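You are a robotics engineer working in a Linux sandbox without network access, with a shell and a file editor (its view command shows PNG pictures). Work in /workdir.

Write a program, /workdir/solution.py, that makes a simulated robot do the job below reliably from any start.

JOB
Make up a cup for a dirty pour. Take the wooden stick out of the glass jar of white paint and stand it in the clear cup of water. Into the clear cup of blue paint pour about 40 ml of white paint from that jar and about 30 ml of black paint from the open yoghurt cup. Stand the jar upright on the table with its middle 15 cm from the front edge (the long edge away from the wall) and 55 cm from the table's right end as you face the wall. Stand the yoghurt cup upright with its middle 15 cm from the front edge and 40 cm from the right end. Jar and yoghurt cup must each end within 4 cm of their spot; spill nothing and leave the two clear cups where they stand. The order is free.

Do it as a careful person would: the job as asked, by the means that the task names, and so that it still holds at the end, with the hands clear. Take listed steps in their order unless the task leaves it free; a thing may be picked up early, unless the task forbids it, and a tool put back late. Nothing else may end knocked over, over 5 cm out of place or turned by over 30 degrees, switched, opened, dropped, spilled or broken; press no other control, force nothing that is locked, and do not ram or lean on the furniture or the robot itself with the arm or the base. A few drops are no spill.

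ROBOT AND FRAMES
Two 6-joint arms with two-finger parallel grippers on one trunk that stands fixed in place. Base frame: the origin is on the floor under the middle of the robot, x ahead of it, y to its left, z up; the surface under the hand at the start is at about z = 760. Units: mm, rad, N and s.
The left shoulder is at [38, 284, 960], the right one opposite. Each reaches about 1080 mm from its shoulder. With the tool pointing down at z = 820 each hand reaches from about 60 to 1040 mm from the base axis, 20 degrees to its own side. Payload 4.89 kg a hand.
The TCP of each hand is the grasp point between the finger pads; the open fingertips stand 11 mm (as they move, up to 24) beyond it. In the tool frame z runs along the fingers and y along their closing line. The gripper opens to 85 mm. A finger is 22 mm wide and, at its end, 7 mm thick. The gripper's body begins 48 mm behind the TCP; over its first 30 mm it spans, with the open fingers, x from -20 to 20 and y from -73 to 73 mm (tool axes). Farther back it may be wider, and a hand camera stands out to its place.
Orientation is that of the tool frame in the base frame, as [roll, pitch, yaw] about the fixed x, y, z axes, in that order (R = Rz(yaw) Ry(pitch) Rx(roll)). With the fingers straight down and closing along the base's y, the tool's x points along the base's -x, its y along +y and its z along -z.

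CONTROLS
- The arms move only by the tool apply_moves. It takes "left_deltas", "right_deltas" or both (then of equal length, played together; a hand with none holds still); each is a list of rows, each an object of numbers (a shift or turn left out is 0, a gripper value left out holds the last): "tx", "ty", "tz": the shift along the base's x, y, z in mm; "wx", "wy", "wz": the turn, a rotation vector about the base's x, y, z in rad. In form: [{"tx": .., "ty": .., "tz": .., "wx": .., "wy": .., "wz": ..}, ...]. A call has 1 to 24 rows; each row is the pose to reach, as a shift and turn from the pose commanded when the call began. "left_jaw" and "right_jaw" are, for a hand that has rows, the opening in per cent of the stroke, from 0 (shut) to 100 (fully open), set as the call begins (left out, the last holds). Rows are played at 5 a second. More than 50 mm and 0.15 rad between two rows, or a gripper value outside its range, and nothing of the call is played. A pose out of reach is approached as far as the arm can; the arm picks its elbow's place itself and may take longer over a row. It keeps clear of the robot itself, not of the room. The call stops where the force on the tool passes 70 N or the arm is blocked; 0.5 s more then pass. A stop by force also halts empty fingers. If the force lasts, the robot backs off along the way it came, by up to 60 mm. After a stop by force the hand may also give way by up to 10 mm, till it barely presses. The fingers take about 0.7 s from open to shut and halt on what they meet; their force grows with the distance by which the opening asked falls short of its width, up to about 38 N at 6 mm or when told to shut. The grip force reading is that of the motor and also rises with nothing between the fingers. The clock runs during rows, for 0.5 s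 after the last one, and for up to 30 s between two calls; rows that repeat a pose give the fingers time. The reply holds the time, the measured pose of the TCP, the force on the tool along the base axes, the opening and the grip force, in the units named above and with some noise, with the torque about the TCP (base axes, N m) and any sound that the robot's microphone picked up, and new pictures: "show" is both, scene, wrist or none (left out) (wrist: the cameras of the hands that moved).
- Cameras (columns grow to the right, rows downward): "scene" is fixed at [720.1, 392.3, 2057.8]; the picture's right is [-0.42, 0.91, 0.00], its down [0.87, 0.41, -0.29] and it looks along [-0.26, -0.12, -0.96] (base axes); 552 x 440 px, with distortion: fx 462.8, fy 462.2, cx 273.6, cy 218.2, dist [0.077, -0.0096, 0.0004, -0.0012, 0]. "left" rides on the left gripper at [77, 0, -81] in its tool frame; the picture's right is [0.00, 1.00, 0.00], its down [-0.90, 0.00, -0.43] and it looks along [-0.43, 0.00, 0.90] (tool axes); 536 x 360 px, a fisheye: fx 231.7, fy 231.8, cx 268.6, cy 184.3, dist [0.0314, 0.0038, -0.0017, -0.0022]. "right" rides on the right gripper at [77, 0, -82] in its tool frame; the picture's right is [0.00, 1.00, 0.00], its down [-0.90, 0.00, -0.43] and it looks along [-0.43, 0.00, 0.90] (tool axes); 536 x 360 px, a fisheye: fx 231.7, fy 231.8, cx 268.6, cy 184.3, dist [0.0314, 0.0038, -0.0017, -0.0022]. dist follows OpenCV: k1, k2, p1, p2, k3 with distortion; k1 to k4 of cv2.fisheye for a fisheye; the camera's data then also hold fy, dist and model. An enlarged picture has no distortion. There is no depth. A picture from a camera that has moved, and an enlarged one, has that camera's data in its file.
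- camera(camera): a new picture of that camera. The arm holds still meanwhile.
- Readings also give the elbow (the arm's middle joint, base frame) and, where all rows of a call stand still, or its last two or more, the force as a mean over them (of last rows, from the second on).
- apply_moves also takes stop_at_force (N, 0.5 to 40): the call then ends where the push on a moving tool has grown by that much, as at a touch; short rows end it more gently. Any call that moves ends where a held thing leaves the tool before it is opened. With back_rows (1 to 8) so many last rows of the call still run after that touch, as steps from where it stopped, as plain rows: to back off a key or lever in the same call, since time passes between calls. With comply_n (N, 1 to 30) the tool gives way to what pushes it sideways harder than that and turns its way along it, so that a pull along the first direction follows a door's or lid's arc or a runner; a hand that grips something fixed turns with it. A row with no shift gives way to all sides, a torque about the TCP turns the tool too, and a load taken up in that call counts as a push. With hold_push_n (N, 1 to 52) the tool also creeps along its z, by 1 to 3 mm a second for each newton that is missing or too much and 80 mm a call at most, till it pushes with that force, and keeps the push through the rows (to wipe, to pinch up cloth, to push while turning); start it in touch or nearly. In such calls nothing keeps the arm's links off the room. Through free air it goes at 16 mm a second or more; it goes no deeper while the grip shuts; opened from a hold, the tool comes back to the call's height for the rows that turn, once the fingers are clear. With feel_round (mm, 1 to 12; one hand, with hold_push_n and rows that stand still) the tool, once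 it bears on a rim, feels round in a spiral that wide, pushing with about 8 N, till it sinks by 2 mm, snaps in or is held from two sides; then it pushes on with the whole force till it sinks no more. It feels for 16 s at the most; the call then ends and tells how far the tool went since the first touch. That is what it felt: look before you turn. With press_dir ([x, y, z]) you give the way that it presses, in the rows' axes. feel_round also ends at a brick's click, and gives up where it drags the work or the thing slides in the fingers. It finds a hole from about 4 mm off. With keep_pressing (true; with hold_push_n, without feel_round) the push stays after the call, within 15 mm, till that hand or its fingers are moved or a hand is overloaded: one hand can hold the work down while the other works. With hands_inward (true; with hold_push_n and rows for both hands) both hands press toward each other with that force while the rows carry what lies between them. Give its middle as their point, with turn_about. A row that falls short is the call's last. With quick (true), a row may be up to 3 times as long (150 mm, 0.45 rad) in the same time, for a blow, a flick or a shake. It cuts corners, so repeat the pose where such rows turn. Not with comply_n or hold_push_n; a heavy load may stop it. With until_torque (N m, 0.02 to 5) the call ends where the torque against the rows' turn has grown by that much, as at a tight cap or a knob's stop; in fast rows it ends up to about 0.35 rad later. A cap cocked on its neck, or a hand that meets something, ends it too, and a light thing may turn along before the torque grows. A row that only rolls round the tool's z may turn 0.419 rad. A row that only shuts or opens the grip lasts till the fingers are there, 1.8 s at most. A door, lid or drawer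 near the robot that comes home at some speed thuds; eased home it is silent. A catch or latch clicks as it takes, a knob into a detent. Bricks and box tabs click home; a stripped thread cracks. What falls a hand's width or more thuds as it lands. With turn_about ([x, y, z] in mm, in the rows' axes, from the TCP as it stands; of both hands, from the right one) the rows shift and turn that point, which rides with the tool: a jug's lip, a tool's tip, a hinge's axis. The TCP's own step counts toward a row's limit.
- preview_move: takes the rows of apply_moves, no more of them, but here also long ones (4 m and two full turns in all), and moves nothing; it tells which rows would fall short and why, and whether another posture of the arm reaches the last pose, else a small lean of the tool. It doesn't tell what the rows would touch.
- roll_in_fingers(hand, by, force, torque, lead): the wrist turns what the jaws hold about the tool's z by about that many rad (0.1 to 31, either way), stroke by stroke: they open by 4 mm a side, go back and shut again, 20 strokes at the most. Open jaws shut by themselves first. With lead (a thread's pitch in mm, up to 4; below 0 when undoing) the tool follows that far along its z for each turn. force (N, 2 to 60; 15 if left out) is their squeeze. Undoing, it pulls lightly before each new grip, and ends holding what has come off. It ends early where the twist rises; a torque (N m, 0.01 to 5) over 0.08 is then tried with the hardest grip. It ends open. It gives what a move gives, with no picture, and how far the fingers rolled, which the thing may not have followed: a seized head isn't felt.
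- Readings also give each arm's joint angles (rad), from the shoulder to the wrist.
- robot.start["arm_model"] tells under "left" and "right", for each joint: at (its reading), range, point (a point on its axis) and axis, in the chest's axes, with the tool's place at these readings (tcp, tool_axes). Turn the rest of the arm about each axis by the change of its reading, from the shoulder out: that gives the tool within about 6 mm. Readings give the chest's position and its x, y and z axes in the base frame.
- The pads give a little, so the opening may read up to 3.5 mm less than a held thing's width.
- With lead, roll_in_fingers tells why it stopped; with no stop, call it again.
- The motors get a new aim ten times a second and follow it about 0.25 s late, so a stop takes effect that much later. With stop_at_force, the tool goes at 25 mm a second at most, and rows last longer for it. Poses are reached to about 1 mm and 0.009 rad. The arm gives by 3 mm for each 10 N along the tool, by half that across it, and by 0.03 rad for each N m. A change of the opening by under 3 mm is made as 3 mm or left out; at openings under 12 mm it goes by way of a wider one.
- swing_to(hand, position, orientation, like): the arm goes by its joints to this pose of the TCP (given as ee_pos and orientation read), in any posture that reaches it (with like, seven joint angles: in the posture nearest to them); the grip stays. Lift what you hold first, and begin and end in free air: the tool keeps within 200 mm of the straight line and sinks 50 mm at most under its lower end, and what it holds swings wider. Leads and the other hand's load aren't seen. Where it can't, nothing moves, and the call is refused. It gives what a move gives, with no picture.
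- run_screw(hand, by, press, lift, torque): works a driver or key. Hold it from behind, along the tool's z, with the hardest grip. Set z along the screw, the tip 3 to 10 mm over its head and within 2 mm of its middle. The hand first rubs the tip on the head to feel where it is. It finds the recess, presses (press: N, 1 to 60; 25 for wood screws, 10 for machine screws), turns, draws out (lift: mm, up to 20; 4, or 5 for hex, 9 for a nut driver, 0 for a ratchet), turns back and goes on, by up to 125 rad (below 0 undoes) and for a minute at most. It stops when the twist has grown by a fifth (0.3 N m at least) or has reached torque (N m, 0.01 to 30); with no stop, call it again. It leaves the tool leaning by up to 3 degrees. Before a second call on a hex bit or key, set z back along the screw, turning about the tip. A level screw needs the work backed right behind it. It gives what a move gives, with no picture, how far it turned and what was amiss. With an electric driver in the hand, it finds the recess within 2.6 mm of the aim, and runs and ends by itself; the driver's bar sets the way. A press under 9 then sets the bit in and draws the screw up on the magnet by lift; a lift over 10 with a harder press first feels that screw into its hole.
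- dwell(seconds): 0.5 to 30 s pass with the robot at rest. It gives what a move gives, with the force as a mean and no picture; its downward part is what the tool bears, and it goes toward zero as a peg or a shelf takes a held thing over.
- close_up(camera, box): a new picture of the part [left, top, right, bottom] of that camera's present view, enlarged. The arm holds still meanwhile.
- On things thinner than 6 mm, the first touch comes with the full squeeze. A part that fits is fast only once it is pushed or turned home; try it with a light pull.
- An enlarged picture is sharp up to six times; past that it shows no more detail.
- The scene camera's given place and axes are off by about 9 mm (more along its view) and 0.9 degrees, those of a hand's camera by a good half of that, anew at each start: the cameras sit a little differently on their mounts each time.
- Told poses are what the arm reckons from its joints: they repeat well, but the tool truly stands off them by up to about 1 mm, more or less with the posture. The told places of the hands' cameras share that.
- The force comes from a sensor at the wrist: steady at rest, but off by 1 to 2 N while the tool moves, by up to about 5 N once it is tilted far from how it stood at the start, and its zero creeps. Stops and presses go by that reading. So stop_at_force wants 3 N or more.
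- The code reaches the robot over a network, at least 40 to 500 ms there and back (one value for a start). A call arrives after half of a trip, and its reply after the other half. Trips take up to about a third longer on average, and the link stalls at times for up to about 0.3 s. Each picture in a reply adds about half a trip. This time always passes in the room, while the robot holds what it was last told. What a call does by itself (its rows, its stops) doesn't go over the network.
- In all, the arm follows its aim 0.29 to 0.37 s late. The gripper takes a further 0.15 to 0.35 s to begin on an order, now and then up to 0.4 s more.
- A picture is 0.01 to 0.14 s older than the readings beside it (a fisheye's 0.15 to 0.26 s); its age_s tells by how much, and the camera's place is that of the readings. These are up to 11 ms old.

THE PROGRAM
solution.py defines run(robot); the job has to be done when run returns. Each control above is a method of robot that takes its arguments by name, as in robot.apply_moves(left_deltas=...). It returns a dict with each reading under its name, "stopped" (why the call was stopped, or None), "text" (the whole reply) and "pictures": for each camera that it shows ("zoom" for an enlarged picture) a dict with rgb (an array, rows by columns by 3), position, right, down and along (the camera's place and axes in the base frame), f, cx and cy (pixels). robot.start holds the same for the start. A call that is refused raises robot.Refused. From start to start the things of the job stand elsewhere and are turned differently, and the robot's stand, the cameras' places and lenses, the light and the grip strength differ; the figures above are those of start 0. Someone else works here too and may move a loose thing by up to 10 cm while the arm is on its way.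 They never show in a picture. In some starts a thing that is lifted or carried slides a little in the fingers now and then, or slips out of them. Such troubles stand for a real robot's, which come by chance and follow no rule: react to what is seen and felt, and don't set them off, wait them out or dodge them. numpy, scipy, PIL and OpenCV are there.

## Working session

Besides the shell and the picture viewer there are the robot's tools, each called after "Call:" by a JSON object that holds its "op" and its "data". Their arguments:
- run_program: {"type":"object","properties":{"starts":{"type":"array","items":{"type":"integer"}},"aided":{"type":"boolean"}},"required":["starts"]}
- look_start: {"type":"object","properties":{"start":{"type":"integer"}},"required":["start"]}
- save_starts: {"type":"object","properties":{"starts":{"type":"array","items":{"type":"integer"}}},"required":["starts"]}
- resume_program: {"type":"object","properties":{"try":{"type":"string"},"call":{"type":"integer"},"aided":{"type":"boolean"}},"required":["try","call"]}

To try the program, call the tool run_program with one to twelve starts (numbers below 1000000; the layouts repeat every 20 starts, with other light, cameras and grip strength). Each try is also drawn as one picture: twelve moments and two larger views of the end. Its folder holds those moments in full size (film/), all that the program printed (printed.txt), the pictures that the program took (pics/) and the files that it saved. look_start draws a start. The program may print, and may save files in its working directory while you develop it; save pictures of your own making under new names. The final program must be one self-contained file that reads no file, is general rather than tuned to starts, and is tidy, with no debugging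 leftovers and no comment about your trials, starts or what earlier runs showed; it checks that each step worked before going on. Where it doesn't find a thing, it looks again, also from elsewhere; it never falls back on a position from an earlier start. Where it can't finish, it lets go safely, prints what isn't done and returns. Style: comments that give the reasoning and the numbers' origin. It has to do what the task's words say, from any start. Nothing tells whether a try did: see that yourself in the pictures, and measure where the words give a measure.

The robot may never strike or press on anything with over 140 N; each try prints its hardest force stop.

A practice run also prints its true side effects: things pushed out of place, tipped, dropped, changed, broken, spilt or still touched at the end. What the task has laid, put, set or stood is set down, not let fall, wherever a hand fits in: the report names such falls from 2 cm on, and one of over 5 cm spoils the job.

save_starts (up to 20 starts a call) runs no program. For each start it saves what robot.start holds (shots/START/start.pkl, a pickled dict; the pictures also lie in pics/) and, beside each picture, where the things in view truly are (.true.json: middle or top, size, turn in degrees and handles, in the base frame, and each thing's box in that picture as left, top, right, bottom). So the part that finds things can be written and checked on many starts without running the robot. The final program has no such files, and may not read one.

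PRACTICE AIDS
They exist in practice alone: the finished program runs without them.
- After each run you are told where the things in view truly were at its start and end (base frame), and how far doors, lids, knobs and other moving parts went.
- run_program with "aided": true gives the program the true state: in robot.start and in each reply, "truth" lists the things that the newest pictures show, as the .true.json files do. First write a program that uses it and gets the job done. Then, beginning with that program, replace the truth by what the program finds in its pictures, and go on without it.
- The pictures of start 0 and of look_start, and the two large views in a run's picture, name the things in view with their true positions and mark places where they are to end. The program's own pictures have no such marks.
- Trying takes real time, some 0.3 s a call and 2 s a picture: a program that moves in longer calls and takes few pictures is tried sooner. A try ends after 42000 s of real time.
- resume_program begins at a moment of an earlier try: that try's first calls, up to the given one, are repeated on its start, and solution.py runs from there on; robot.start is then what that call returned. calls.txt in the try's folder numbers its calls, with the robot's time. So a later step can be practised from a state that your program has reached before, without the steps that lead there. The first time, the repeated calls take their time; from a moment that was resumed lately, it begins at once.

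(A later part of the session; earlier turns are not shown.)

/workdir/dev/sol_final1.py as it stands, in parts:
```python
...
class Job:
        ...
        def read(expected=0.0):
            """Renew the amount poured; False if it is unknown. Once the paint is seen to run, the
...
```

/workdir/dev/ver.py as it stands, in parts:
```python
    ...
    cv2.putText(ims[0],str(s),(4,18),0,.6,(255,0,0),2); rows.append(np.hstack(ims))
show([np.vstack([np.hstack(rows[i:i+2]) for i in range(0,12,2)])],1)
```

```bash
cd /workdir/dev; md5sum ../solution.py sol_final1.py; python3 - <<'E'
s=open('ver.py').read()
a=s.index('T={'); b=s.index('rows=[]')
s=s[:a]+'''T={81:((590,-260),(465,350),(476,46),(478,-101)),82:((602,-326),(465,300),(475,-1),(476,-151)),83:((578,-135),(465,350),(477,48),(478,-100)),
84:((615,-204),(465,300),(476,-8),(475,-155)),85:((641,-134),(465,350),(477,48),(479,-100)),86:((662,-197),(465,300),(478,-6),(479,-154)),
87:((620,-199),(415,300),(429,-4),(429,-154)),96:((712,-192),(515,350),(526,46),(527,-104))}
'''+s[b:]
open('ver2.py','w').write(s.replace('032_','033_').replace('range(0,12,2)','range(0,8,2)').replace("len(S),","[len(q) for q in S],"))
E
timeout 550 python3 ver2.py 2>&1 | grep -v '^gauge'; sed -n 22,40p ../runs/033_start81/calls.txt
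```

```text
2796eed7e87aff820b16a0e3e2e4e11f  ../solution.py
2796eed7e87aff820b16a0e3e2e4e11f  sol_final1.py
81 [30, 31] lines [36.  46.1 46.3 59.4] black 32/32 white 40 off jar 6 yog 2
82 [29, 32] lines [34.7 44.4 44.3 58.5] black 30/30 white 43 off jar 5 yog 4
83 [31, 38] lines [38.9 48.5 48.6 62.7] black 31/31 white 45 off jar 4 yog 2
84 [30, 33] lines [35.6 44.8 44.9 58.7] black 29/29 white 42 off jar 9 yog 7
85 [26, 34] lines [34.1 44.2 44.1 58.1] black 31/31 white 43 off jar 4 yog 1
86 [31, 37] lines [31.9 42.  41.9 55.9] black 31/30 white 42 off jar 6 yog 4
87 [24, 33] lines [35.2 45.4 45.6 58.9] black 32/32 white 41 off jar 4 yog 4
96 [27, 32] lines [33.7 42.7 42.7 57.7] black 28/28 white 45 off jar 6 yog 5
22 33.1 s apply_moves
23 33.1 s camera
24 35.4 s apply_moves
25 38.1 s apply_moves
26 39.7 s apply_moves
27 42.6 s apply_moves
28 45.0 s apply_moves
29 47.1 s apply_moves
30 50.6 s apply_moves
31 50.6 s camera
32 52.2 s apply_moves
33 52.3 s camera
34 54.0 s apply_moves
35 54.1 s camera
36 55.6 s apply_moves
37 55.7 s camera
38 57.5 s apply_moves
39 57.5 s camera
40 59.0 s apply_moves
```

View /workdir/view/m.png

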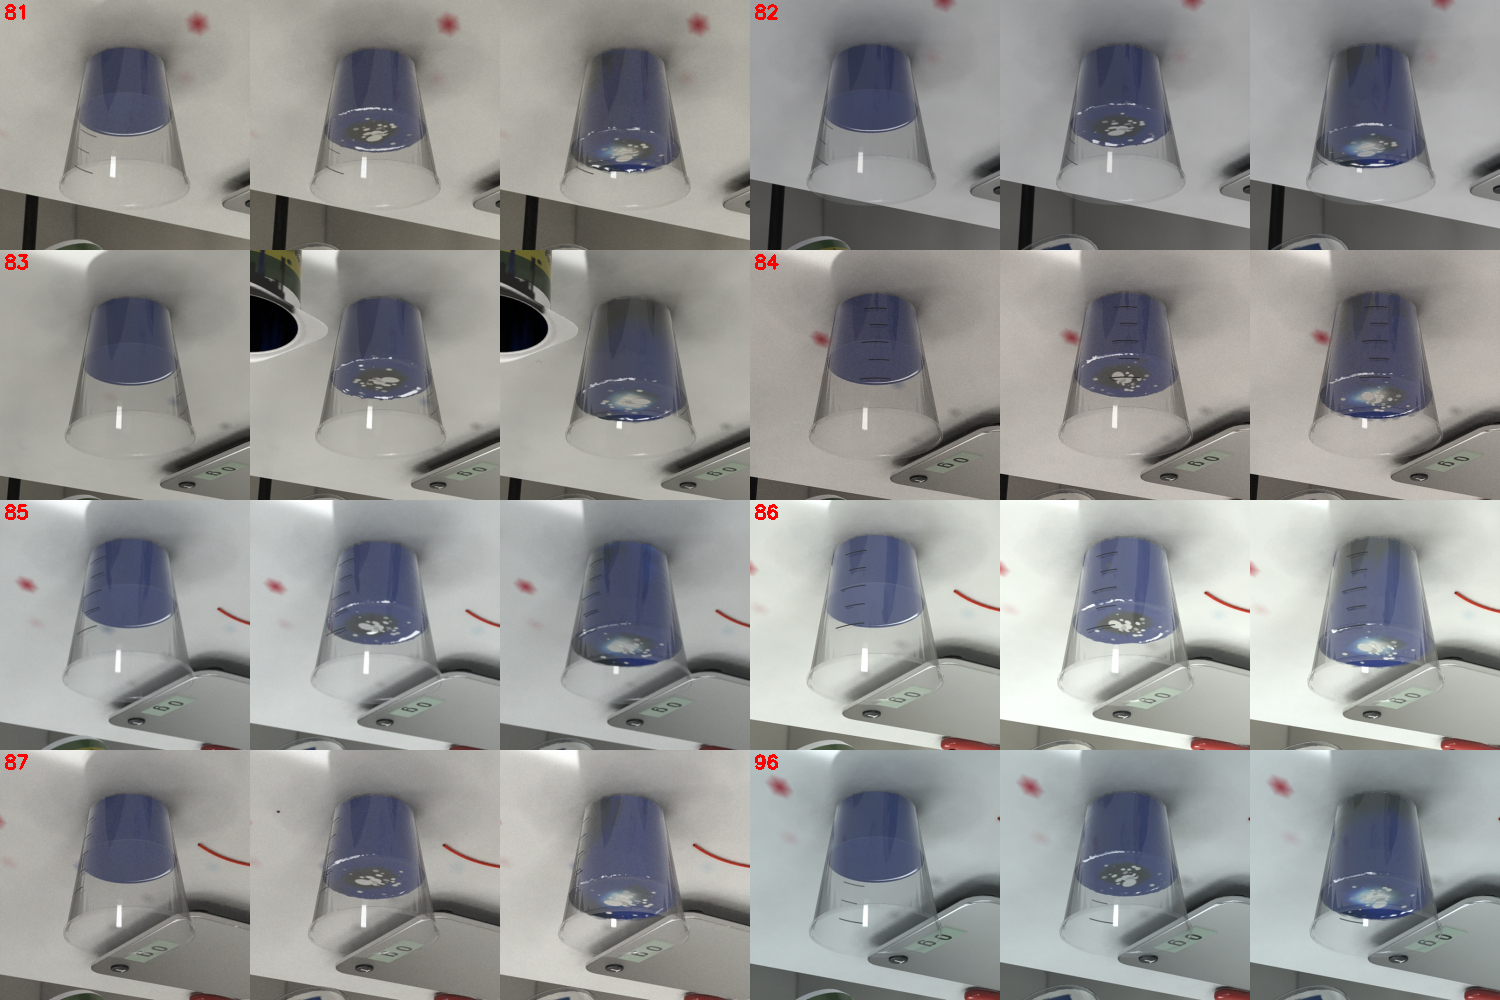

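View /workdir/runs/033_start81/film.png

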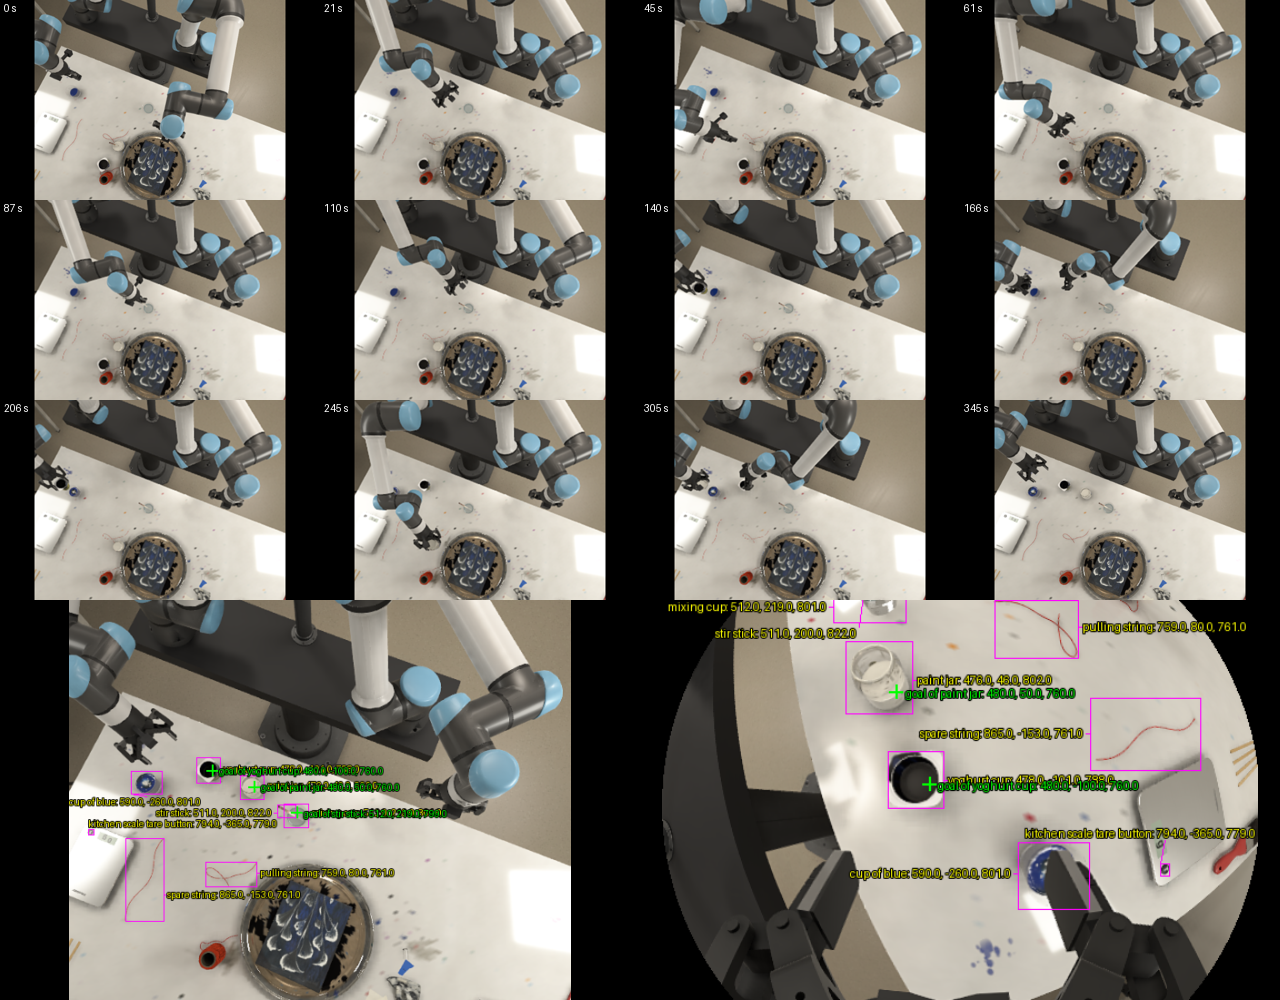

